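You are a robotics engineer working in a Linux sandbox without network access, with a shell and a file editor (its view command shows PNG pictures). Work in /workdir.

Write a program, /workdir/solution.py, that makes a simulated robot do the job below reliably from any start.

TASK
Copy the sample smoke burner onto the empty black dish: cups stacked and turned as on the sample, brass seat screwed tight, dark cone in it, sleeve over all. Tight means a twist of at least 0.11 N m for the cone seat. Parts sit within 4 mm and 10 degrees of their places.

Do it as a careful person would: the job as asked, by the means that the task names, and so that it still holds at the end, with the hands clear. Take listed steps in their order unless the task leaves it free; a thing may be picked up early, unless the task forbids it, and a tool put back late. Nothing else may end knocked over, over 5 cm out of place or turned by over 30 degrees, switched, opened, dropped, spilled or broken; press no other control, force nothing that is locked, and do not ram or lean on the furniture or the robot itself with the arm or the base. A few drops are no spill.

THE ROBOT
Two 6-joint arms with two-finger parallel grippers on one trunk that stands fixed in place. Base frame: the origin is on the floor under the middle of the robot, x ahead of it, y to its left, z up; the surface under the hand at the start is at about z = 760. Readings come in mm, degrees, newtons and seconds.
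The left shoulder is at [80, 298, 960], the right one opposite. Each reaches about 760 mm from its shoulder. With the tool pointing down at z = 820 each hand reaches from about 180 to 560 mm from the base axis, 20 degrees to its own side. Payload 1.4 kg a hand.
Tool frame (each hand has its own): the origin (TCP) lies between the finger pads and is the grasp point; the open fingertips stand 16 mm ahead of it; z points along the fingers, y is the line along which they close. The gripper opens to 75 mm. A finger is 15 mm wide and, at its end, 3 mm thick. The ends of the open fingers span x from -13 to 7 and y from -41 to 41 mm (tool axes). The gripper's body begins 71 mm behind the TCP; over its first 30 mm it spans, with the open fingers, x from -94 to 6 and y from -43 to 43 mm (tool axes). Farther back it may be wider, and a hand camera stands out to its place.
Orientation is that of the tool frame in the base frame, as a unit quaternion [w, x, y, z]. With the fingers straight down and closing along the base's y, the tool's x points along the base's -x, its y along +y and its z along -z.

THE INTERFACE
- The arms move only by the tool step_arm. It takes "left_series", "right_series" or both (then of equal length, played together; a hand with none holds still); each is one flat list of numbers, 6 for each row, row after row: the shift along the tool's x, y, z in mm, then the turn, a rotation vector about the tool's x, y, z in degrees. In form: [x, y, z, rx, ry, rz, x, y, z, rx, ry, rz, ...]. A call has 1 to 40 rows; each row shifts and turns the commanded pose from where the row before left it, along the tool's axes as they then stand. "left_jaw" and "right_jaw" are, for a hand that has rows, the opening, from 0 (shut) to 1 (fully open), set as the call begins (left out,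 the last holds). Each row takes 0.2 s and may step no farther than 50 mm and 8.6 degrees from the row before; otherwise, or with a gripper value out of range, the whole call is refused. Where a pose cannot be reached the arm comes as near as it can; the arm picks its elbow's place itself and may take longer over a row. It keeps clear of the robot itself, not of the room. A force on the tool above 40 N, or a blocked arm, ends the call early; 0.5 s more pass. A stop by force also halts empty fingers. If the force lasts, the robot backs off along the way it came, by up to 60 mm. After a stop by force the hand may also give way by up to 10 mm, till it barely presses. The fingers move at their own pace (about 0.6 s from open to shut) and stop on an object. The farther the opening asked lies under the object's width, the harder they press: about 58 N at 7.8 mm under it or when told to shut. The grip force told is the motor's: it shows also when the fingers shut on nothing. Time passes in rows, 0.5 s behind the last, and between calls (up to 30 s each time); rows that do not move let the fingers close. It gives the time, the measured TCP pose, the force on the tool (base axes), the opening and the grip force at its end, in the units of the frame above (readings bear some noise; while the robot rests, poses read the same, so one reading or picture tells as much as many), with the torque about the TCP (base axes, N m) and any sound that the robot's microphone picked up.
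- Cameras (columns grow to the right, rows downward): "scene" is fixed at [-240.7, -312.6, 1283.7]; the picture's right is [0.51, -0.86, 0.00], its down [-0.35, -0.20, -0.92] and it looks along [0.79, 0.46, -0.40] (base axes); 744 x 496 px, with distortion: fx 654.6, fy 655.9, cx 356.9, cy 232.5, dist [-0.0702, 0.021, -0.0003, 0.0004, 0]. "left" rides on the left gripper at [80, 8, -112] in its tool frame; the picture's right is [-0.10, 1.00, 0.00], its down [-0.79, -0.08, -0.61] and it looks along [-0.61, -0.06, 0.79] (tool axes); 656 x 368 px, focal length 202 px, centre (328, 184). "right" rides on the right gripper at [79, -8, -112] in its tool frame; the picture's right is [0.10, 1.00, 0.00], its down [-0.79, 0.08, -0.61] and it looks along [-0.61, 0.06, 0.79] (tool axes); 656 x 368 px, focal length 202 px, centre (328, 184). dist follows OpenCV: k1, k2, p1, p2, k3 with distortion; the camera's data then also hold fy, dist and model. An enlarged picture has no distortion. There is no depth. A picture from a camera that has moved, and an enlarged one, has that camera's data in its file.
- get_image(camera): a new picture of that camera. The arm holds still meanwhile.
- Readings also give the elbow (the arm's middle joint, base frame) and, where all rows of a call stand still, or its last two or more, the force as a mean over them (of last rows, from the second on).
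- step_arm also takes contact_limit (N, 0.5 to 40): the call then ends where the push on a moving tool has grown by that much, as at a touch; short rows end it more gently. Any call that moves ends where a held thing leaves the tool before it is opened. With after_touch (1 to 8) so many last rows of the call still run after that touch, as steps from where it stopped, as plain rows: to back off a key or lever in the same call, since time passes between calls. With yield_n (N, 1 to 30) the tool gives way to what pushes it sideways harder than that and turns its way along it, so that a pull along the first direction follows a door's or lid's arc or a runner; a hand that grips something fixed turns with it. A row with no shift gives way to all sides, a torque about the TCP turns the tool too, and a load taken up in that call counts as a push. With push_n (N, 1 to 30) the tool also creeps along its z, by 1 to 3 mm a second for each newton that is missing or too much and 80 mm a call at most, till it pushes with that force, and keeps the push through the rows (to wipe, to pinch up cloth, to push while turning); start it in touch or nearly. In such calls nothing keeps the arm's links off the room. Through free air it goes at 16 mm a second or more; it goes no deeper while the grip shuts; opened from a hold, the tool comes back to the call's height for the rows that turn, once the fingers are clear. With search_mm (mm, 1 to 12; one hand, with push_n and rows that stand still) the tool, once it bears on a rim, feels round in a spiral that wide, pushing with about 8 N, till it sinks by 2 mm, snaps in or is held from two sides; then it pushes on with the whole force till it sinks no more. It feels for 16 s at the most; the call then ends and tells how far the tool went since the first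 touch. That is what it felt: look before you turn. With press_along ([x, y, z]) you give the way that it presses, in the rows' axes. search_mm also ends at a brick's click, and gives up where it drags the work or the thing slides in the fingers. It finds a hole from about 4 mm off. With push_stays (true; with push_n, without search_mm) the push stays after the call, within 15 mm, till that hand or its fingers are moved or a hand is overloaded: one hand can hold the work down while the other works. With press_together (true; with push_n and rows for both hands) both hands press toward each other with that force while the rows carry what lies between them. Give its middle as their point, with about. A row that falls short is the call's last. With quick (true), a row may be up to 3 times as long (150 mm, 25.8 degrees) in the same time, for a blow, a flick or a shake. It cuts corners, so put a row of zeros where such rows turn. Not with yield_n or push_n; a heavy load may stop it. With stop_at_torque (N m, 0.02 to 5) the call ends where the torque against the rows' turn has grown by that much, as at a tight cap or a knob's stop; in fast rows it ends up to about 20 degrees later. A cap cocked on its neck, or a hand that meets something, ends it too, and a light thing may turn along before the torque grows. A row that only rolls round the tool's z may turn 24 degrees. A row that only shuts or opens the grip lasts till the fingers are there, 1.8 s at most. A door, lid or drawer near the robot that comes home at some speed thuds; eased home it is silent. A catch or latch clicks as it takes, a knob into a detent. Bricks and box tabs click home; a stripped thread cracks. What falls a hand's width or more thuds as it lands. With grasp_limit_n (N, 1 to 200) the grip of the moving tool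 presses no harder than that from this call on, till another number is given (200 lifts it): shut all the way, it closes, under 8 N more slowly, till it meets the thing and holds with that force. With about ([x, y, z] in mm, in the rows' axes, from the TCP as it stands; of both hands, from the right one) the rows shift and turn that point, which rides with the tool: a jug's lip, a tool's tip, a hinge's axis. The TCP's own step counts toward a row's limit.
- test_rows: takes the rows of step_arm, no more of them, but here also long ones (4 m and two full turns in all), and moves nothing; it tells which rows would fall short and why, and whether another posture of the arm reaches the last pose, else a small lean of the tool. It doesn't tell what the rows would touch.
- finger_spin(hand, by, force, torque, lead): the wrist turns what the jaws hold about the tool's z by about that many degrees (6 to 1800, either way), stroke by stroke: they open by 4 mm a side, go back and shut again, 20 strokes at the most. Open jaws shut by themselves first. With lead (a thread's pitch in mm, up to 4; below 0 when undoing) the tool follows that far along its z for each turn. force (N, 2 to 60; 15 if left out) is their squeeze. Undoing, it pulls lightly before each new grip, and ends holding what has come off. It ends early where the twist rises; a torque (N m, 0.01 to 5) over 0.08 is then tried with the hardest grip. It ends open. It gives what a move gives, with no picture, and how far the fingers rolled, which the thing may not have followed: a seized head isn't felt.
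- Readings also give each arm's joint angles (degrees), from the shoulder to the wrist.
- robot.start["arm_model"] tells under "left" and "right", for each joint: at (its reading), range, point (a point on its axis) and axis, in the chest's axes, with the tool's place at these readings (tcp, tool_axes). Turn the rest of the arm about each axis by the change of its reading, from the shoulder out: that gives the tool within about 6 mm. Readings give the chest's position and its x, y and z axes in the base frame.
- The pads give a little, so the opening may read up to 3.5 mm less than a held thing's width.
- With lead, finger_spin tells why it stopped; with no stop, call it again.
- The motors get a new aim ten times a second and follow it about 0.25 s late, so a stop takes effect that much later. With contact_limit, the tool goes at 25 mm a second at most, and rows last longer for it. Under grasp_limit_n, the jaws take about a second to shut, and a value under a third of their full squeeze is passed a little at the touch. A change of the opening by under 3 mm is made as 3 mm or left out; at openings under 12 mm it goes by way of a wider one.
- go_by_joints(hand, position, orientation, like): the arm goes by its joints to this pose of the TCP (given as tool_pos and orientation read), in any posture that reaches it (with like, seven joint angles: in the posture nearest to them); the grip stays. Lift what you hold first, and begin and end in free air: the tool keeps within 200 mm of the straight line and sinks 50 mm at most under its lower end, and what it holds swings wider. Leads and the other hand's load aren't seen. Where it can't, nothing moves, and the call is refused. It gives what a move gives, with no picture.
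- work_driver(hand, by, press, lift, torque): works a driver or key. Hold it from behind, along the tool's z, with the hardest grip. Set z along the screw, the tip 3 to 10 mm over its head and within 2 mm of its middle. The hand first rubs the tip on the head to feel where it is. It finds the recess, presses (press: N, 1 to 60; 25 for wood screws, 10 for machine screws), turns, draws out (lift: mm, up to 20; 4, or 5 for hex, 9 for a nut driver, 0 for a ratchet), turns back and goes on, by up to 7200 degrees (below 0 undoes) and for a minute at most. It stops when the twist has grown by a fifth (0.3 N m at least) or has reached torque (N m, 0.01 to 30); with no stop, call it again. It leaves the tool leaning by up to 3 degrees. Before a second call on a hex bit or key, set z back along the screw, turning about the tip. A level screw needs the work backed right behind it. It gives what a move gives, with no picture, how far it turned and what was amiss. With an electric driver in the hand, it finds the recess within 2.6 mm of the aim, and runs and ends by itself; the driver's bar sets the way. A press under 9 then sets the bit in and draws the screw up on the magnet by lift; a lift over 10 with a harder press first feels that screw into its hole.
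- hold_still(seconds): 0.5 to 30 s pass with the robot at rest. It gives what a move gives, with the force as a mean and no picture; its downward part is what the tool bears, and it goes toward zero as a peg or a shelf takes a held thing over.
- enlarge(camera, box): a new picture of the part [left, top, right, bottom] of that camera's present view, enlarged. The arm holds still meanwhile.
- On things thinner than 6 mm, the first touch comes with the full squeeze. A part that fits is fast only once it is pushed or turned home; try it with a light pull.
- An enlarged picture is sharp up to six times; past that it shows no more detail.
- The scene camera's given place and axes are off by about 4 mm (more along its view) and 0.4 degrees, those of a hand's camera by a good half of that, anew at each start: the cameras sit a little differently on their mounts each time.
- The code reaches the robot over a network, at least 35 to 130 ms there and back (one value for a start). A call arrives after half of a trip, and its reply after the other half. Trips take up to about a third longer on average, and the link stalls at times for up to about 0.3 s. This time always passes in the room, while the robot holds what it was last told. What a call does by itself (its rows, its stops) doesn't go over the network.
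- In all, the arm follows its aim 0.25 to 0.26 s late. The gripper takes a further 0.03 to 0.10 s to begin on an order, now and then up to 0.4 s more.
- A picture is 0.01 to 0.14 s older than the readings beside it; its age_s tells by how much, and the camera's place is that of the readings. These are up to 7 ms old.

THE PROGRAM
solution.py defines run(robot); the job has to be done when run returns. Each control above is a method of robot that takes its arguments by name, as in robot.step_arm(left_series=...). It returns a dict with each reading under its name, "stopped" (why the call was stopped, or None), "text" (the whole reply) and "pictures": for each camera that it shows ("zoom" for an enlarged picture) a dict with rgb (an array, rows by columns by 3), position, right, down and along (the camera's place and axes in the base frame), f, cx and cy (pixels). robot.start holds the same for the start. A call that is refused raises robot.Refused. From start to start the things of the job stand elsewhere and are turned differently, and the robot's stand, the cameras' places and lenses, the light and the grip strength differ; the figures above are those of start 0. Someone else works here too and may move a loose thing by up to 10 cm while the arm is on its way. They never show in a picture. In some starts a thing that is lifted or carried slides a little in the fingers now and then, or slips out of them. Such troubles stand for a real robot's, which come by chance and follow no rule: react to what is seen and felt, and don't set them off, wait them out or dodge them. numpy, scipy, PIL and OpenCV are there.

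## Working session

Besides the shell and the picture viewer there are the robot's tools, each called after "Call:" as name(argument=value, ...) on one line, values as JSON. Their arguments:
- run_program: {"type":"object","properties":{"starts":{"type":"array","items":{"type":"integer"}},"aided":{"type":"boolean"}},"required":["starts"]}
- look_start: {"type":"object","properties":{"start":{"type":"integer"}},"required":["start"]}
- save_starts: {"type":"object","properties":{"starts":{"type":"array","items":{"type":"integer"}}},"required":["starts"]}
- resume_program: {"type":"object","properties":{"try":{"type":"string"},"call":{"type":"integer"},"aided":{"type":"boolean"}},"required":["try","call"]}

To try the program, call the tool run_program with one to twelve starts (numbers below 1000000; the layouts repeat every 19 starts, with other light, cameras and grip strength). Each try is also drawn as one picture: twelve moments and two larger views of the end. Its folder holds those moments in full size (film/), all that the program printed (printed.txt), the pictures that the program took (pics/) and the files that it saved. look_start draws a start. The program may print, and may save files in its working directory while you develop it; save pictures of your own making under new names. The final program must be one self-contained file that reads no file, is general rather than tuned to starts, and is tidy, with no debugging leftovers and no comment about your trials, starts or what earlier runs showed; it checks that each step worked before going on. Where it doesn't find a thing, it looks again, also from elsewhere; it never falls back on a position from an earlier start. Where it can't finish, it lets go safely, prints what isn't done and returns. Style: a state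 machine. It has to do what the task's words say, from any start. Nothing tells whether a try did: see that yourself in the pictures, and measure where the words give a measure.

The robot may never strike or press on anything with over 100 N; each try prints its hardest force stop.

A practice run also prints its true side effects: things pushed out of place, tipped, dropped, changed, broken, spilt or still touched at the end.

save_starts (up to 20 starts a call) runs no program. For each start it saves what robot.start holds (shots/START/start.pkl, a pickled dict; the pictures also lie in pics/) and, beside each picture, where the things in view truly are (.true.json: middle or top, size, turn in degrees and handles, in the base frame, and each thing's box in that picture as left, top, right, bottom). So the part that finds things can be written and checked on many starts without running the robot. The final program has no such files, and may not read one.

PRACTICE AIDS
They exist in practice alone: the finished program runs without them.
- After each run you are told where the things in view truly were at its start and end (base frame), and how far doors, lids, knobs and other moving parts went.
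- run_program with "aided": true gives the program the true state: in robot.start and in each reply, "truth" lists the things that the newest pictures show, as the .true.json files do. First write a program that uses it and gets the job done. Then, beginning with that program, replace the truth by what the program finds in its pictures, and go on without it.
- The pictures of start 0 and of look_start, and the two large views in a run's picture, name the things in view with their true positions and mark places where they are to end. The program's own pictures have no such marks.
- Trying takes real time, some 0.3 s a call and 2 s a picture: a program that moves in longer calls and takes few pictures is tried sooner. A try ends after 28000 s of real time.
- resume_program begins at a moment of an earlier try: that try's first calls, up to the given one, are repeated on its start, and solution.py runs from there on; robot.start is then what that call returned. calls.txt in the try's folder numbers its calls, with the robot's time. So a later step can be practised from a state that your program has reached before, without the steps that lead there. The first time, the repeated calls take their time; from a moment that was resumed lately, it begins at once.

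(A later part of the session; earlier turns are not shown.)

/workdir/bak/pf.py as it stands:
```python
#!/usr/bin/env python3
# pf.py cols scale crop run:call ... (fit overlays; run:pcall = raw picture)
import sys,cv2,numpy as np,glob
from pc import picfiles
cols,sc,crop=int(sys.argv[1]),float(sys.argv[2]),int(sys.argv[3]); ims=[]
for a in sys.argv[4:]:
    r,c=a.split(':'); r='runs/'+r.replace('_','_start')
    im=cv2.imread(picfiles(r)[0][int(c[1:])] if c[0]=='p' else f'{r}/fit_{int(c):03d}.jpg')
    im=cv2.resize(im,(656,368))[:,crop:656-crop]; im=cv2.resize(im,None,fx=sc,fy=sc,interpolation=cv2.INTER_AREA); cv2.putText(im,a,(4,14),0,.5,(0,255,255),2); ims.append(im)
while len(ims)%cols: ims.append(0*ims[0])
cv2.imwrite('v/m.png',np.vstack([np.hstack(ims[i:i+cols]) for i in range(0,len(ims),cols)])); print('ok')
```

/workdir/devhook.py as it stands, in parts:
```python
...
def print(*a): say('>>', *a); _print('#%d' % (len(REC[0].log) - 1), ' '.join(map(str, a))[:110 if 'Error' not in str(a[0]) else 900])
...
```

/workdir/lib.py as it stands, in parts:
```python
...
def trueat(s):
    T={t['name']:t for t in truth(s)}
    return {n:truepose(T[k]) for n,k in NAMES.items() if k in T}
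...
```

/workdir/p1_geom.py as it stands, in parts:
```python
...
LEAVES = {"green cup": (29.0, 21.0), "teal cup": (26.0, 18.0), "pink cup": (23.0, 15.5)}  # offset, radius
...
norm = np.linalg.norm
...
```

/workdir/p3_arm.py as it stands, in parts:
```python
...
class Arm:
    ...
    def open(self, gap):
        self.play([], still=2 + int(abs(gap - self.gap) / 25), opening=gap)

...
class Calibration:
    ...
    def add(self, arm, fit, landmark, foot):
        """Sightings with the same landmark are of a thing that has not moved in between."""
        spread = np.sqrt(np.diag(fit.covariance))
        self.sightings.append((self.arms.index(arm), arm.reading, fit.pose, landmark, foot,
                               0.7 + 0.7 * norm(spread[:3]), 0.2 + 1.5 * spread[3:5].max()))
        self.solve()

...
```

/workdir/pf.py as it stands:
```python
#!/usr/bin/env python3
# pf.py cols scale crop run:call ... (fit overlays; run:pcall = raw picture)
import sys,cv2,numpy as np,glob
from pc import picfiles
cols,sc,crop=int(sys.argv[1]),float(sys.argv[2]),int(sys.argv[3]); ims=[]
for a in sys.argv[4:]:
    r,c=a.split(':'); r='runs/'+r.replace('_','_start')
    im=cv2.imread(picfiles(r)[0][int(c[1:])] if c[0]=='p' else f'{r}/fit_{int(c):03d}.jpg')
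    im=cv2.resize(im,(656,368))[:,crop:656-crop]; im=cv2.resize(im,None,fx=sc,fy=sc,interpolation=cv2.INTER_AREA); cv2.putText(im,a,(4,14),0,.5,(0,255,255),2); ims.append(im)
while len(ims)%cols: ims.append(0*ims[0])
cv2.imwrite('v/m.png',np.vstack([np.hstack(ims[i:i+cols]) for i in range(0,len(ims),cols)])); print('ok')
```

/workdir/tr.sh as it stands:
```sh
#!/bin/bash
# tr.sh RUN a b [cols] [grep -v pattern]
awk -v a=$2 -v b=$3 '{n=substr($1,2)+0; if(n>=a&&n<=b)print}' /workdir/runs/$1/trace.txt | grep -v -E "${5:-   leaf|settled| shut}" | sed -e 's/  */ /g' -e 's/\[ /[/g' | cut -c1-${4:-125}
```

Call:
run_program(starts=[39,40,41,42,43,44,45,46,47,48,49,50])

```text
start 39: the program ran to its end; ended at 879 s after 633 calls; force stops 0; side effects: none; picture: runs/026_start39/film.png
truly, at the start (base frame, mm): burner dish middle [528.0, 46.0, 809.0], turned -89.0 degrees; large leaf cup middle [408.0, -172.0, 772.0], turned 129.0 degrees; medium leaf cup middle [386.0, 263.0, 772.0], turned 91.0 degrees; small leaf cup middle [440.0, 164.0, 772.0], turned 68.0 degrees; backflow cone middle [417.0, 99.0, 776.0], turned -29.0 degrees; wind sleeve middle [544.0, -126.0, 830.0], turned 97.0 degrees; cone seat middle [413.0, -86.0, 769.0], turned 23.0 degrees; sample burner middle [571.0, 218.0, 846.0], turned -86.0 degrees
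truly, at the end (base frame, mm): burner dish middle [526.0, 46.0, 809.0], turned -89.0 degrees; large leaf cup middle [525.0, 26.0, 790.0], turned -93.0 degrees; medium leaf cup middle [509.0, 46.0, 814.0], turned -178.0 degrees; small leaf cup middle [526.0, 60.0, 838.0], turned 91.0 degrees; backflow cone middle [526.0, 46.0, 880.0], turned -29.0 degrees; wind sleeve middle [525.0, 45.0, 838.0], turned 121.0 degrees; cone seat middle [526.0, 46.0, 859.0], turned 62.0 degrees; sample burner middle [571.0, 218.0, 846.0], turned -86.0 degrees
truly, parts that move: ink pad lid turns from 0 (shut) to 170 (open) degrees: -0 at the start, -0 to -0 on the way, -0 at the end
#546 twist on the seat (N m): -0.00 0.09 0.05 0.07 0.08 0.13 0.14 0.12 0.17 0.17
#633 the burner is built

start 40: the program ran to its end; ended at 860 s after 599 calls; force stops 0; side effects: none; picture: runs/026_start40/film.png
truly, at the start (base frame, mm): burner dish middle [438.0, -63.0, 809.0], turned -84.0 degrees; large leaf cup middle [352.0, -227.0, 772.0], turned -99.0 degrees; medium leaf cup middle [334.0, 76.0, 772.0], turned 136.0 degrees; small leaf cup middle [355.0, -383.0, 772.0], turned -109.0 degrees; backflow cone middle [400.0, 78.0, 776.0], turned 88.0 degrees; wind sleeve middle [465.0, -307.0, 830.0], turned 95.0 degrees; cone seat middle [475.0, -191.0, 769.0], turned -161.0 degrees; sample burner middle [496.0, 131.0, 846.0], turned -94.0 degrees; reject bowl middle [605.0, -100.0, 794.0], turned 90.0 degrees; broken cone middle [599.0, -91.0, 781.0], turned 140.0 degrees; incense cone middle [584.0, -248.0, 783.0], turned -30.0 degrees; broken cone middle [609.0, -110.0, 779.0], turned 90.0 degrees; incense cone middle [582.0, -268.0, 783.0], turned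 -70.0 degrees; tub lid middle [610.0, -280.0, 817.0], turned 85.0 degrees; incense cone middle [580.0, -287.0, 783.0], turned -110.0 degrees; incense cone middle [603.0, -250.0, 783.0], turned 170.0 degrees
truly, at the end (base frame, mm): burner dish middle [437.0, -63.0, 809.0], turned -84.0 degrees; large leaf cup middle [439.0, -83.0, 790.0], turned -85.0 degrees; medium leaf cup middle [420.0, -65.0, 814.0], turned -175.0 degrees; small leaf cup middle [436.0, -49.0, 838.0], turned 95.0 degrees; backflow cone middle [437.0, -63.0, 880.0], turned 43.0 degrees; wind sleeve middle [437.0, -63.0, 838.0], turned 124.0 degrees; cone seat middle [437.0, -63.0, 859.0], turned -66.0 degrees; incense cone middle [579.0, -306.0, 783.0], turned -150.0 degrees; incense cone middle [580.0, -287.0, 783.0], turned -110.0 degrees; sample burner middle [496.0, 131.0, 846.0], turned -94.0 degrees; tub lid middle [610.0, -280.0, 817.0], turned 85.0 degrees; incense cone middle [582.0, -268.0, 783.0], turned -70.0 degrees; incense cone middle [598.0, -308.0, 783.0], turned 50.0 degrees; incense cone middle [584.0, -248.0, 783.0], turned -30.0 degrees; incense cone middle [600.0, -289.0, 783.0], turned 90.0 degrees; incense cone middle [601.0, -269.0, 783.0], turned 130.0 degrees
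truly, parts that move: ink pad lid turns from 0 (shut) to 170 (open) degrees: -0 at the start, -0 to -0 on the way, -0 at the end
#493 twist on the seat (N m): 0.03 0.02 0.12 0.08 0.10 0.15 0.13 0.19 0.22
#599 the burner is built

start 41: the program ran to its end; ended at 898 s after 618 calls; force stops 0; side effects: none; picture: runs/026_start41/film.png
truly, at the start (base frame, mm): burner dish middle [493.0, -22.0, 809.0], turned -84.0 degrees; large leaf cup middle [377.0, -210.0, 772.0], turned 2.0 degrees; medium leaf cup middle [415.0, 181.0, 772.0], turned -85.0 degrees; small leaf cup middle [371.0, 75.0, 772.0], turned 139.0 degrees; backflow cone middle [384.0, -30.0, 776.0], turned 142.0 degrees; wind sleeve middle [520.0, -244.0, 830.0], turned 0.0 degrees; cone seat middle [380.0, -110.0, 769.0], turned -34.0 degrees; sample burner middle [527.0, 152.0, 846.0], turned -89.0 degrees; incense cone middle [634.0, -198.0, 783.0], turned -30.0 degrees; incense cone middle [632.0, -218.0, 783.0], turned -70.0 degrees; incense cone middle [630.0, -237.0, 783.0], turned -110.0 degrees; tub lid middle [660.0, -230.0, 817.0], turned 85.0 degrees; incense cone middle [629.0, -256.0, 783.0], turned -150.0 degrees; incense cone middle [653.0, -200.0, 783.0], turned 170.0 degrees; incense cone middle [651.0, -219.0, 783.0], turned 130.0 degrees; reject bowl middle [655.0, -50.0, 794.0], turned 90.0 degrees
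truly, at the end (base frame, mm): burner dish middle [496.0, -22.0, 809.0], turned -85.0 degrees; large leaf cup middle [498.0, -42.0, 790.0], turned -85.0 degrees; medium leaf cup middle [479.0, -24.0, 814.0], turned -175.0 degrees; small leaf cup middle [495.0, -9.0, 838.0], turned 94.0 degrees; backflow cone middle [496.0, -23.0, 880.0], turned 136.0 degrees; wind sleeve middle [494.0, -23.0, 838.0], turned 1.0 degrees; cone seat middle [496.0, -22.0, 859.0], turned -15.0 degrees; sample burner middle [527.0, 152.0, 846.0], turned -89.0 degrees; incense cone middle [629.0, -256.0, 783.0], turned -150.0 degrees; incense cone middle [630.0, -237.0, 783.0], turned -110.0 degrees
truly, parts that move: ink pad lid turns from 0 (shut) to 170 (open) degrees: -0 at the start, -0 to -0 on the way, -0 at the end
#527 twist on the seat (N m): 0.04 0.10 0.09 0.08 0.12 0.14 0.15 0.14 0.25 0.23
#618 the burner is built

start 42: the program ran to its end; ended at 1095 s after 748 calls; force stops 0; side effects: none; picture: runs/026_start42/film.png
truly, at the start (base frame, mm): burner dish middle [500.0, -2.0, 809.0], turned -90.0 degrees; large leaf cup middle [383.0, -143.0, 772.0], turned -47.0 degrees; medium leaf cup middle [365.0, 167.0, 772.0], turned 12.0 degrees; small leaf cup middle [383.0, 31.0, 772.0], turned -39.0 degrees; backflow cone middle [362.0, 91.0, 776.0], turned -145.0 degrees; wind sleeve middle [503.0, -186.0, 830.0], turned 88.0 degrees; cone seat middle [381.0, -37.0, 769.0], turned -105.0 degrees; sample burner middle [508.0, 170.0, 846.0], turned -89.0 degrees
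truly, at the end (base frame, mm): burner dish middle [504.0, -2.0, 809.0], turned -92.0 degrees; large leaf cup middle [504.0, -22.0, 790.0], turned -92.0 degrees; medium leaf cup middle [487.0, -2.0, 814.0], turned 178.0 degrees; small leaf cup middle [505.0, 12.0, 838.0], turned 88.0 degrees; backflow cone middle [504.0, -1.0, 880.0], turned -147.0 degrees; wind sleeve middle [503.0, -2.0, 838.0], turned 108.0 degrees; cone seat middle [504.0, -2.0, 859.0], turned -100.0 degrees; sample burner middle [508.0, 170.0, 846.0], turned -89.0 degrees; incense cone middle [629.0, -256.0, 783.0], turned -150.0 degrees; incense cone middle [630.0, -237.0, 783.0], turned -110.0 degrees
truly, parts that move: ink pad lid turns from 0 (shut) to 170 (open) degrees: -0 at the start, -0 to -0 on the way, -0 at the end
#223 stack_cup: cannot see how the pink cup is held
#661 twist on the seat (N m): 0.08 0.05 0.05 0.05 0.09 0.15 0.20 0.16
#748 the burner is built

start 43: the program ran to its end; ended at 804 s after 575 calls; force stops 0; side effects: none; picture: runs/026_start43/film.png
truly, at the start (base frame, mm): burner dish middle [540.0, -118.0, 809.0], turned -95.0 degrees; large leaf cup middle [421.0, -186.0, 772.0], turned -178.0 degrees; medium leaf cup middle [416.0, 67.0, 772.0], turned -41.0 degrees; small leaf cup middle [419.0, -95.0, 772.0], turned 168.0 degrees; backflow cone middle [438.0, -21.0, 776.0], turned 143.0 degrees; wind sleeve middle [547.0, -305.0, 830.0], turned 81.0 degrees; cone seat middle [433.0, -265.0, 769.0], turned -153.0 degrees
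truly, at the end (base frame, mm): burner dish middle [540.0, -118.0, 809.0], turned -95.0 degrees; large leaf cup middle [538.0, -138.0, 790.0], turned -95.0 degrees; medium leaf cup middle [523.0, -117.0, 814.0], turned 174.0 degrees; small leaf cup middle [542.0, -104.0, 838.0], turned 84.0 degrees; backflow cone middle [539.0, -119.0, 880.0], turned 128.0 degrees; wind sleeve middle [539.0, -118.0, 838.0], turned 92.0 degrees; cone seat middle [540.0, -118.0, 859.0], turned 178.0 degrees
truly, parts that move: ink pad lid turns from 0 (shut) to 170 (open) degrees: -0 at the start, -0 to -0 on the way, -0 at the end
#492 twist on the seat (N m): 0.07 0.09 0.07 0.11 0.11 0.10 0.15 0.17 0.19
#575 the burner is built

start 44: the program ran to its end; ended at 739 s after 512 calls; force stops 0; side effects: none; picture: runs/026_start44/film.png
truly, at the start (base frame, mm): burner dish middle [428.0, -79.0, 809.0], turned -88.0 degrees; large leaf cup middle [303.0, -76.0, 772.0], turned -114.0 degrees; medium leaf cup middle [294.0, 95.0, 772.0], turned -137.0 degrees; small leaf cup middle [280.0, -169.0, 772.0], turned 78.0 degrees; backflow cone middle [264.0, -2.0, 776.0], turned 80.0 degrees; wind sleeve middle [401.0, -252.0, 830.0], turned -28.0 degrees; cone seat middle [314.0, 2.0, 769.0], turned -116.0 degrees; sample burner middle [418.0, 108.0, 846.0], turned -93.0 degrees; reject bowl middle [605.0, -100.0, 794.0], turned 90.0 degrees; broken cone middle [599.0, -91.0, 781.0], turned 140.0 degrees; broken cone middle [609.0, -110.0, 779.0], turned 90.0 degrees; incense cone middle [584.0, -248.0, 783.0], turned -30.0 degrees; incense cone middle [582.0, -268.0, 783.0], turned -70.0 degrees; tub lid middle [610.0, -280.0, 817.0], turned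 85.0 degrees; incense cone middle [580.0, -287.0, 783.0], turned -110.0 degrees; incense cone middle [579.0, -306.0, 783.0], turned -150.0 degrees
truly, at the end (base frame, mm): burner dish middle [428.0, -79.0, 809.0], turned -88.0 degrees; large leaf cup middle [429.0, -99.0, 790.0], turned -87.0 degrees; medium leaf cup middle [411.0, -79.0, 814.0], turned -180.0 degrees; small leaf cup middle [428.0, -66.0, 838.0], turned 91.0 degrees; backflow cone middle [264.0, -2.0, 776.0], turned 80.0 degrees; wind sleeve middle [401.0, -252.0, 830.0], turned -28.0 degrees; cone seat middle [428.0, -79.0, 859.0], turned 172.0 degrees; sample burner middle [418.0, 108.0, 846.0], turned -93.0 degrees; tub lid middle [610.0, -280.0, 817.0], turned 85.0 degrees; incense cone middle [584.0, -248.0, 783.0], turned -30.0 degrees; packed tub middle [610.0, -280.0, 789.0], turned 85.0 degrees
truly, parts that move: ink pad lid turns from 0 (shut) to 170 (open) degrees: -0 at the start, -0 to -0 on the way, -0 at the end
#241 fetch: the seat is not where it was
#496 twist on the seat (N m): 0.04 0.11 0.04 0.14 0.15 0.06 0.18 0.18
#502 look_closer: no hand can get a view of the place
#504 look_closer: no hand can get a view of the place
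#506 look_closer: no hand can get a view of the place
#508 look_closer: no hand can get a view of the place
#510 look_closer: no hand can get a view of the place
#512 not done: the cone is not in its place; the sleeve is not in its place

start 45: the program ran to its end; ended at 833 s after 588 calls; force stops 0; side effects: none; picture: runs/026_start45/film.png
truly, at the start (base frame, mm): burner dish middle [436.0, -39.0, 809.0], turned -92.0 degrees; large leaf cup middle [321.0, -56.0, 772.0], turned -84.0 degrees; medium leaf cup middle [340.0, 145.0, 772.0], turned -177.0 degrees; small leaf cup middle [316.0, 21.0, 772.0], turned -90.0 degrees; backflow cone middle [266.0, 66.0, 776.0], turned -125.0 degrees; wind sleeve middle [423.0, -214.0, 830.0], turned -58.0 degrees; cone seat middle [329.0, 79.0, 769.0], turned 90.0 degrees; sample burner middle [494.0, 167.0, 846.0], turned -92.0 degrees; incense cone middle [579.0, -256.0, 783.0], turned -150.0 degrees; incense cone middle [632.0, -482.0, 782.0], turned 30.0 degrees; incense cone middle [635.0, -503.0, 778.0], turned -112.0 degrees; incense cone middle [580.0, -237.0, 783.0], turned -110.0 degrees; incense cone middle [598.0, -258.0, 783.0], turned 50.0 degrees; tub lid middle [610.0, -230.0, 817.0], turned 85.0 degrees; incense cone middle [639.0, -523.0, 776.0], turned 80.0 degrees; incense cone middle [650.0, -484.0, 782.0], turned -28.0 degrees
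truly, at the end (base frame, mm): burner dish middle [437.0, -39.0, 809.0], turned -92.0 degrees; large leaf cup middle [437.0, -59.0, 790.0], turned -92.0 degrees; medium leaf cup middle [421.0, -38.0, 814.0], turned 177.0 degrees; small leaf cup middle [438.0, -25.0, 838.0], turned 87.0 degrees; backflow cone middle [438.0, -38.0, 880.0], turned -97.0 degrees; wind sleeve middle [436.0, -39.0, 838.0], turned -33.0 degrees; cone seat middle [437.0, -39.0, 859.0], turned 112.0 degrees; sample burner middle [494.0, 167.0, 846.0], turned -92.0 degrees; incense cone middle [579.0, -256.0, 783.0], turned -150.0 degrees; incense cone middle [580.0, -237.0, 783.0], turned -110.0 degrees; tub lid middle [610.0, -230.0, 817.0], turned 85.0 degrees; incense cone middle [598.0, -258.0, 783.0], turned 50.0 degrees; incense cone middle [582.0, -218.0, 783.0], turned -70.0 degrees; incense cone middle [600.0, -239.0, 783.0], turned 90.0 degrees; incense cone middle [584.0, -198.0, 783.0], turned -30.0 degrees; packed tub middle [610.0, -230.0, 789.0], turned 85.0 degrees
truly, parts that move: ink pad lid turns from 0 (shut) to 170 (open) degrees: -0 at the start, -0 to -0 on the way, -0 at the end
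#503 twist on the seat (N m): 0.07 0.06 0.10 0.17 0.18
#588 the burner is built

start 46: the program ran to its end; ended at 883 s after 602 calls; force stops 0; side effects: none; picture: runs/026_start46/film.png
truly, at the start (base frame, mm): burner dish middle [442.0, -2.0, 809.0], turned -88.0 degrees; large leaf cup middle [303.0, -61.0, 772.0], turned 44.0 degrees; medium leaf cup middle [331.0, 117.0, 772.0], turned -12.0 degrees; small leaf cup middle [306.0, 42.0, 772.0], turned -79.0 degrees; backflow cone middle [363.0, 170.0, 776.0], turned -10.0 degrees; wind sleeve middle [450.0, -157.0, 830.0], turned 87.0 degrees; cone seat middle [323.0, -157.0, 769.0], turned -1.0 degrees; sample burner middle [472.0, 164.0, 846.0], turned -86.0 degrees; incense cone middle [584.0, -198.0, 783.0], turned -30.0 degrees; incense cone middle [582.0, -218.0, 783.0], turned -70.0 degrees; tub lid middle [610.0, -230.0, 817.0], turned 85.0 degrees; incense cone middle [580.0, -237.0, 783.0], turned -110.0 degrees; incense cone middle [579.0, -256.0, 783.0], turned -150.0 degrees; reject bowl middle [605.0, -50.0, 794.0], turned 90.0 degrees; incense cone middle [603.0, -200.0, 783.0], turned 170.0 degrees; broken cone middle [599.0, -41.0, 781.0], turned 140.0 degrees
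truly, at the end (base frame, mm): burner dish middle [443.0, -2.0, 809.0], turned -87.0 degrees; large leaf cup middle [444.0, -22.0, 790.0], turned -88.0 degrees; medium leaf cup middle [426.0, -2.0, 814.0], turned -180.0 degrees; small leaf cup middle [443.0, 12.0, 838.0], turned 91.0 degrees; backflow cone middle [443.0, -2.0, 880.0], turned -38.0 degrees; wind sleeve middle [442.0, -3.0, 838.0], turned 110.0 degrees; cone seat middle [443.0, -2.0, 859.0], turned -20.0 degrees; sample burner middle [472.0, 164.0, 846.0], turned -86.0 degrees; incense cone middle [579.0, -256.0, 783.0], turned -150.0 degrees; incense cone middle [580.0, -237.0, 783.0], turned -110.0 degrees; tub lid middle [610.0, -230.0, 817.0], turned 85.0 degrees; incense cone middle [598.0, -258.0, 783.0], turned 50.0 degrees; incense cone middle [582.0, -218.0, 783.0], turned -70.0 degrees; incense cone middle [600.0, -239.0, 783.0], turned 90.0 degrees; incense cone middle [584.0, -198.0, 783.0], turned -30.0 degrees; packed tub middle [610.0, -230.0, 789.0], turned 85.0 degrees
truly, parts that move: ink pad lid turns from 0 (shut) to 170 (open) degrees: -0 at the start, -0 to -0 on the way, -0 at the end
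#495 twist on the seat (N m): 0.10 0.10 0.10 0.14 0.18 0.16 0.21 0.23
#602 the burner is built

start 47: the program ran to its end; ended at 798 s after 579 calls; force stops 0; side effects: none; picture: runs/026_start47/film.png
truly, at the start (base frame, mm): burner dish middle [381.0, 112.0, 809.0], turned -92.0 degrees; large leaf cup middle [252.0, 54.0, 772.0], turned 8.0 degrees; medium leaf cup middle [271.0, 296.0, 772.0], turned -118.0 degrees; small leaf cup middle [271.0, 206.0, 772.0], turned 65.0 degrees; backflow cone middle [203.0, 187.0, 776.0], turned -42.0 degrees; wind sleeve middle [379.0, -117.0, 830.0], turned -2.0 degrees; cone seat middle [287.0, -7.0, 769.0], turned -15.0 degrees; incense cone middle [528.0, -156.0, 783.0], turned -150.0 degrees; incense cone middle [582.0, -383.0, 782.0], turned 30.0 degrees; incense cone middle [548.0, -158.0, 783.0], turned 50.0 degrees; incense cone middle [530.0, -137.0, 783.0], turned -110.0 degrees; incense cone middle [584.0, -403.0, 778.0], turned -112.0 degrees; incense cone middle [600.0, -384.0, 782.0], turned -28.0 degrees; tub lid middle [560.0, -130.0, 817.0], turned 85.0 degrees; incense cone middle [567.0, -160.0, 783.0], turned -110.0 degrees; incense cone middle [549.0, -139.0, 783.0], turned 90.0 degrees
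truly, at the end (base frame, mm): burner dish middle [382.0, 112.0, 809.0], turned -92.0 degrees; large leaf cup middle [382.0, 92.0, 790.0], turned -91.0 degrees; medium leaf cup middle [365.0, 112.0, 814.0], turned 178.0 degrees; small leaf cup middle [383.0, 126.0, 838.0], turned 88.0 degrees; backflow cone middle [383.0, 111.0, 880.0], turned -71.0 degrees; wind sleeve middle [381.0, 111.0, 838.0], turned 39.0 degrees; cone seat middle [382.0, 112.0, 859.0], turned 34.0 degrees; sample burner middle [447.0, 271.0, 846.0], turned -95.0 degrees; incense cone middle [582.0, -383.0, 782.0], turned 30.0 degrees; incense cone middle [584.0, -403.0, 778.0], turned -112.0 degrees; incense cone middle [589.0, -423.0, 776.0], turned 80.0 degrees; incense cone middle [589.0, -444.0, 778.0], turned -111.0 degrees; incense cone middle [600.0, -384.0, 782.0], turned -28.0 degrees; incense cone middle [604.0, -402.0, 781.0], turned 45.0 degrees; incense cone middle [594.0, -464.0, 776.0], turned -44.0 degrees; incense cone middle [528.0, -156.0, 783.0], turned -150.0 degrees
truly, parts that move: ink pad lid turns from 0 (shut) to 170 (open) degrees: -0 at the start, -0 to -0 on the way, -0 at the end
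#476 twist on the seat (N m): 0.04 0.09 0.13 0.13 0.18 0.18
#579 the burner is built

start 48: the program ran to its end; ended at 864 s after 594 calls; force stops 0; side effects: none; picture: runs/026_start48/film.png
truly, at the start (base frame, mm): burner dish middle [400.0, -2.0, 809.0], turned -90.0 degrees; large leaf cup middle [275.0, -142.0, 772.0], turned 131.0 degrees; medium leaf cup middle [251.0, 167.0, 772.0], turned 69.0 degrees; small leaf cup middle [210.0, -47.0, 772.0], turned 153.0 degrees; backflow cone middle [436.0, -136.0, 776.0], turned 75.0 degrees; wind sleeve middle [413.0, -240.0, 830.0], turned 10.0 degrees; cone seat middle [350.0, -120.0, 769.0], turned 141.0 degrees; sample burner middle [433.0, 174.0, 846.0], turned -92.0 degrees; broken cone middle [549.0, -41.0, 781.0], turned 140.0 degrees; reject bowl middle [555.0, -50.0, 794.0], turned 90.0 degrees; ink pad lid middle [616.0, 185.0, 778.0], turned to -0.0 degrees (shut 0.0, open 170.0); broken cone middle [559.0, -60.0, 779.0], turned 90.0 degrees; ink pad middle [616.0, 185.0, 768.0], turned 90.0 degrees; incense cone middle [582.0, -482.0, 782.0], turned 30.0 degrees; incense cone middle [585.0, -503.0, 778.0], turned -112.0 degrees; incense cone middle [589.0, -523.0, 776.0], turned 80.0 degrees
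truly, at the end (base frame, mm): burner dish middle [401.0, -2.0, 809.0], turned -90.0 degrees; large leaf cup middle [401.0, -22.0, 790.0], turned -91.0 degrees; medium leaf cup middle [384.0, -2.0, 814.0], turned 179.0 degrees; small leaf cup middle [401.0, 11.0, 838.0], turned 89.0 degrees; backflow cone middle [401.0, -3.0, 880.0], turned -127.0 degrees; wind sleeve middle [399.0, -2.0, 838.0], turned 46.0 degrees; cone seat middle [401.0, -2.0, 859.0], turned 169.0 degrees; sample burner middle [433.0, 174.0, 846.0], turned -92.0 degrees; incense cone middle [529.0, -256.0, 783.0], turned -150.0 degrees; incense cone middle [530.0, -237.0, 783.0], turned -110.0 degrees; tub lid middle [560.0, -230.0, 817.0], turned 85.0 degrees; incense cone middle [548.0, -258.0, 783.0], turned 50.0 degrees; incense cone middle [532.0, -218.0, 783.0], turned -70.0 degrees; incense cone middle [550.0, -239.0, 783.0], turned 90.0 degrees; incense cone middle [534.0, -198.0, 783.0], turned -30.0 degrees; incense cone middle [567.0, -260.0, 783.0], turned -110.0 degrees
truly, parts that move: ink pad lid turns from 0 (shut) to 170 (open) degrees: -0 at the start, -0 to -0 on the way, -0 at the end
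#476 twist on the seat (N m): 0.08 0.13 0.16 0.17 0.21
#594 the burner is built

start 49: the program ran to its end; ended at 867 s after 576 calls; force stops 0; side effects: none; picture: runs/026_start49/film.png
truly, at the start (base frame, mm): burner dish middle [394.0, 34.0, 809.0], turned -92.0 degrees; large leaf cup middle [240.0, -68.0, 772.0], turned -7.0 degrees; medium leaf cup middle [262.0, 246.0, 772.0], turned -94.0 degrees; small leaf cup middle [254.0, 117.0, 772.0], turned -167.0 degrees; backflow cone middle [321.0, 166.0, 776.0], turned -33.0 degrees; wind sleeve middle [390.0, -123.0, 830.0], turned -12.0 degrees; cone seat middle [283.0, -149.0, 769.0], turned -47.0 degrees; sample burner middle [456.0, 209.0, 846.0], turned -79.0 degrees; incense cone middle [582.0, -433.0, 782.0], turned 30.0 degrees; incense cone middle [584.0, -453.0, 778.0], turned -112.0 degrees; reject bowl middle [555.0, 0.0, 794.0], turned 90.0 degrees; incense cone middle [589.0, -473.0, 776.0], turned 80.0 degrees; incense cone middle [589.0, -494.0, 778.0], turned -111.0 degrees; incense cone middle [600.0, -434.0, 782.0], turned -28.0 degrees; incense cone middle [604.0, -452.0, 781.0], turned 45.0 degrees; incense cone middle [528.0, -206.0, 783.0], turned -150.0 degrees
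truly, at the end (base frame, mm): burner dish middle [395.0, 33.0, 809.0], turned -93.0 degrees; large leaf cup middle [394.0, 13.0, 790.0], turned -93.0 degrees; medium leaf cup middle [378.0, 34.0, 814.0], turned 176.0 degrees; small leaf cup middle [396.0, 47.0, 838.0], turned 87.0 degrees; backflow cone middle [396.0, 33.0, 880.0], turned -28.0 degrees; wind sleeve middle [394.0, 32.0, 838.0], turned 43.0 degrees; cone seat middle [395.0, 33.0, 859.0], turned -39.0 degrees; sample burner middle [456.0, 209.0, 846.0], turned -79.0 degrees; incense cone middle [528.0, -206.0, 783.0], turned -150.0 degrees; incense cone middle [582.0, -433.0, 782.0], turned 30.0 degrees; incense cone middle [530.0, -187.0, 783.0], turned -110.0 degrees; incense cone middle [584.0, -453.0, 778.0], turned -112.0 degrees; incense cone middle [548.0, -208.0, 783.0], turned 50.0 degrees; tub lid middle [560.0, -180.0, 817.0], turned 85.0 degrees; incense cone middle [589.0, -473.0, 776.0], turned 80.0 degrees; incense cone middle [600.0, -434.0, 782.0], turned -28.0 degrees
truly, parts that move: ink pad lid turns from 0 (shut) to 170 (open) degrees: -0 at the start, -0 to -0 on the way, -0 at the end
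#86 read_dish: the sleeve has been moved
#483 twist on the seat (N m): 0.04 0.08 0.15 0.09 0.14 0.17 0.16 0.12 0.16 0.18 0.18
#576 the burner is built

start 50: the program ran to its end; ended at 860 s after 601 calls; force stops 0; side effects: none; picture: runs/026_start50/film.png
truly, at the start (base frame, mm): burner dish middle [449.0, 1.0, 809.0], turned -89.0 degrees; large leaf cup middle [318.0, -121.0, 772.0], turned 10.0 degrees; medium leaf cup middle [293.0, 143.0, 772.0], turned -68.0 degrees; small leaf cup middle [301.0, 20.0, 772.0], turned -124.0 degrees; backflow cone middle [329.0, -50.0, 776.0], turned -132.0 degrees; wind sleeve middle [446.0, -167.0, 830.0], turned 98.0 degrees; cone seat middle [310.0, -231.0, 769.0], turned -168.0 degrees; sample burner middle [485.0, 157.0, 846.0], turned -89.0 degrees; incense cone middle [584.0, -198.0, 783.0], turned -30.0 degrees; incense cone middle [582.0, -218.0, 783.0], turned -70.0 degrees; tub lid middle [610.0, -230.0, 817.0], turned 85.0 degrees; incense cone middle [580.0, -237.0, 783.0], turned -110.0 degrees; incense cone middle [579.0, -256.0, 783.0], turned -150.0 degrees; reject bowl middle [605.0, -50.0, 794.0], turned 90.0 degrees; incense cone middle [603.0, -200.0, 783.0], turned 170.0 degrees; incense cone middle [601.0, -219.0, 783.0], turned 130.0 degrees
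truly, at the end (base frame, mm): burner dish middle [449.0, -1.0, 809.0], turned -90.0 degrees; large leaf cup middle [449.0, -21.0, 790.0], turned -91.0 degrees; medium leaf cup middle [432.0, -1.0, 814.0], turned 179.0 degrees; small leaf cup middle [450.0, 13.0, 838.0], turned 89.0 degrees; backflow cone middle [449.0, -2.0, 880.0], turned -140.0 degrees; wind sleeve middle [448.0, -1.0, 838.0], turned 122.0 degrees; cone seat middle [449.0, -1.0, 859.0], turned -163.0 degrees; sample burner middle [485.0, 157.0, 846.0], turned -89.0 degrees; incense cone middle [579.0, -256.0, 783.0], turned -150.0 degrees; incense cone middle [580.0, -237.0, 783.0], turned -110.0 degrees; tub lid middle [610.0, -230.0, 817.0], turned 85.0 degrees; incense cone middle [598.0, -258.0, 783.0], turned 50.0 degrees; incense cone middle [582.0, -218.0, 783.0], turned -70.0 degrees; incense cone middle [600.0, -239.0, 783.0], turned 90.0 degrees; incense cone middle [584.0, -198.0, 783.0], turned -30.0 degrees; packed tub middle [610.0, -230.0, 789.0], turned 85.0 degrees
truly, parts that move: ink pad lid turns from 0 (shut) to 170 (open) degrees: -0 at the start, -0 to -0 on the way, -0 at the end
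#478 twist on the seat (N m): 0.02 0.07 0.12 0.15 0.13 0.14 0.18 0.16 0.15 0.13 0.12 0.17
#498 twist on the seat (N m): 0.02 0.09 0.14 0.15 0.18 0.23
#601 the burner is built
```

```bash
cd /workdir && grep -E "cone" runs/026_start44/trace.txt | sed -e 's/  */ /g' -e 's/\[ /[/g' | cut -c1-140 | head -30; ./tr.sh 026_start44 496 512 140 | head -20; echo; ./tr.sh 026_start42 205 290 140 '   leaf|settled| shut|scene' | head -60
```

```text
#22 cand cone [(374, 164), (348, 56), (170, 398), (504, -112)]
#23 l cone NO sup 0.34 n60 col 0.05 d [14.0 -5.5 0.2 -0.0] at [388.0 158.5 760.2] h 0 lean 1.5 
#24 l cone NO sup 0.26 n60 col 0.01 d [15.6 -3.2 1.0 0.0] at [363.6 52.8 761.0] h 0 lean 0.3 
#25 l cone OK sup 0.59 n60 col 1.00 d [-4.8 4.6 0.8 -0.1] at [165.2 402.6 760.8] h -0 lean 2.5 
#512 >> not done: the cone is not in its place; the sleeve is not in its place
#496 >> twist on the seat (N m): 0.04 0.11 0.04 0.14 0.15 0.06 0.18 0.18
#497 == check_seat t 723
#498 r dish OK sup 0.98 n91 col 0.14 d [0.7 1.0 0.5 0.0] at [428.8 -78.2 760.5] h 2 lean 0.3 
#499 r seat OK sup 0.84 n111 col 0.82 d [-0.5 0.5 -0.2 0.0] at [428.3 -77.7 850.1] h 2 lean 0.2 
#500 == fetch t 723
#500 == look_closer t 723
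#501 scene [(0.57, 7), (0.07, 104)]
#502 >> look_closer: no hand can get a view of the place
#502 == recover t 729
#504 == fetch t 731
#504 == look_closer t 731
#504 >> look_closer: no hand can get a view of the place
#504 == recover t 731
#506 == fetch t 733
#506 == look_closer t 733
#506 >> look_closer: no hand can get a view of the place
#506 == recover t 733
#508 == fetch t 735
#508 == look_closer t 735
#508 >> look_closer: no hand can get a view of the place

#205 l teal cup OK sup 0.94 n48 col 0.65 d [0.2 0.3 1.1 -0.0] at [500.7 -1.0 803.1] h -179 lean 2.0 
#205 inspect teal cup [0.2 0.3 1.1 -0.2 2.0 -0.0]
#205 == fetch t 242
#205 grip pink cup left tilt 43
#208 l pink cup OK sup 0.96 n82 col 1.00 d [-1.6 1.7 -0.1 0.1] at [372.4 40.4 759.9] h -39 lean 0.3 
#210 l pink cup OK sup 0.99 n82 col 0.61 d [0.2 -0.2 -0.2 0.0] at [372.5 39.9 759.8] h -39 lean 0.3 
#217 l pink cup OK sup 1.00 n52 col 0.49 d [0.1 -0.5 0.3 -0.6] at [367.5 43.0 780.2] h -40 lean 1.2 held
#217 == stack_cup t 259
#221 l pink cup NO sup 1.00 n52 col 0.03 d [-0.3 -0.4 -0.4 -0.0] at [499.3 0.3 872.2] h 91 lean 2.1 held
#222 l pink cup NO sup 1.00 n52 col 0.04 d [0.1 -0.2 -0.3 -0.5] at [499.3 0.3 872.3] h 90 lean 2.1 held
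#223 l pink cup NO sup 1.00 n52 col 0.03 d [-0.0 0.0 -0.2 0.1] at [499.1 0.1 872.3] h 91 lean 2.1 held
#223 >> stack_cup: cannot see how the pink cup is held
#223 == recover t 267
#226 == set_aside t 270
#226 spot [370.9 209.4 760.0] h 60 lean 0
#239 lower 6.2 [374.9 208.9 763.2] down 5.2
#241 == search t 297
#245 view 0.67
#247 view 0.73
#249 view 0.69
#249 fit_fallen 0.67 lean 0 low 1 [0.73, 0.69, 0.67]
#250 l pink cup OK sup 0.98 n82 col 0.96 d [-0.2 0.2 0.2 2.7] at [374.3 208.3 760.2] h 62 lean 0.2 
#250 examine pink cup [382.9 224.9 770.0] True [374.6 208.4 761.0] lean 0 
#250 == fetch t 312
#250 grip pink cup left tilt 28
#252 l pink cup OK sup 0.94 n82 col 1.00 d [-1.2 -0.9 -0.1 0.3] at [374.5 206.8 759.9] h 62 lean 0.3 
#256 l pink cup OK sup 0.87 n82 col 0.93 d [-0.0 0.2 0.1 0.0] at [374.2 206.9 760.1] h 62 lean 0.0 
#262 l pink cup OK sup 0.94 n53 col 0.64 d [-0.4 0.4 -0.4 0.1] at [370.4 208.3 781.1] h 62 lean 0.4 held
#262 == stack_cup t 330
#265 l pink cup OK sup 0.98 n53 col 0.69 d [-0.2 0.8 0.0 0.3] at [497.8 -1.1 871.1] h 91 lean 1.2 held
#267 l dish OK sup 0.98 n204 col 0.16 d [-1.0 -1.3 0.7 -0.9] at [499.8 -1.9 760.7] h 0 lean 0.1 
#267 miss@104 [0.8 2.0 6.4 1.2 -0.1 0.9]
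#270 l pink cup OK sup 1.00 n53 col 0.65 d [-0.3 0.0 -0.1 -0.0] at [500.0 -1.6 865.6] h 90 lean 0.1 held
#272 l dish OK sup 0.97 n192 col 0.16 d [-0.0 -0.2 0.5 0.2] at [499.9 -2.0 760.5] h 0 lean 0.1 
#272 miss@104 [0.4 -0.1 1.1 -0.0 0.0 -0.0]
#284 lower -3.8 [500.0 -1.4 838.0] down 1.0
#288 lower -0.7 [500.7 -0.8 825.3] down 2.6
#290 == check_part t 366
```

```bash
cd /workdir && cat > t38.py <<'E'
from lib import *
import collections
rows=collections.defaultdict(list)
for run in sorted(glob.glob('runs/01[4-7]*')+glob.glob('runs/02[4-9]*')):
    try: FITS,_=pickle.load(open(f'{run}/fits.pkl','rb'))
    except Exception: continue
    s=int(run.split('start')[1]); A=trueat(s%19); seen=set()
    for call,hand,name,ok,sup,col,cam,pose,load in FITS:
        if call>75 or name not in A or name in ('dish','sample','sleeve'): continue
        P=cam@pose; d=norm((P-A[name])[:2,3]); key='cup' if name in LEAVES else name
        if d<15 and name not in seen and ok: rows[key,'true'].append(round(float(sup),2)); seen.add(name)
        elif d>25 and col>0.25 and sup>0.42: rows[key,'false'].append((round(float(sup),2),run[5:],call,int(d)))
for k,v in sorted(rows.items()): print(k,len(v),sorted(v)[:16] if k[1]=='true' else sorted(v)[::-1][:8])
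E
python3 t38.py; python3 pf.py 1 1 0 026_44:25
```

```text
('cone', 'false') 12 [(0.69, '016_start9', 17, 711), (0.59, '026_start44', 25, 416), (0.55, '017_start12', 15, 29), (0.53, '016_start12', 16, 28), (0.51, '016_start11', 15, 667), (0.5, '025_start31', 13, 211), (0.5, '014_start2', 27, 213), (0.48, '026_start50', 14, 205)]
('cone', 'true') 44 [0.63, 0.65, 0.67, 0.67, 0.72, 0.73, 0.73, 0.73, 0.75, 0.77, 0.77, 0.77, 0.77, 0.78, 0.78, 0.78]
('cup', 'false') 8 [(0.98, '016_start12', 10, 26), (0.96, '017_start12', 9, 33), (0.96, '016_start12', 9, 36), (0.95, '025_start31', 9, 31), (0.88, '017_start12', 20, 26), (0.88, '016_start12', 20, 27), (0.72, '015_start2', 33, 115), (0.42, '016_start7', 19, 261)]
('cup', 'true') 154 [0.67, 0.8, 0.8, 0.83, 0.84, 0.84, 0.86, 0.87, 0.88, 0.88, 0.89, 0.89, 0.89, 0.89, 0.89, 0.89]
('seat', 'false') 5 [(0.9, '017_start17', 13, 26), (0.88, '025_start36', 13, 26), (0.52, '016_start12', 39, 26), (0.47, '017_start12', 12, 36), (0.46, '016_start12', 12, 34)]
('seat', 'true') 48 [0.71, 0.76, 0.78, 0.79, 0.79, 0.8, 0.81, 0.81, 0.81, 0.82, 0.82, 0.82, 0.83, 0.83, 0.83, 0.83]
ok
```

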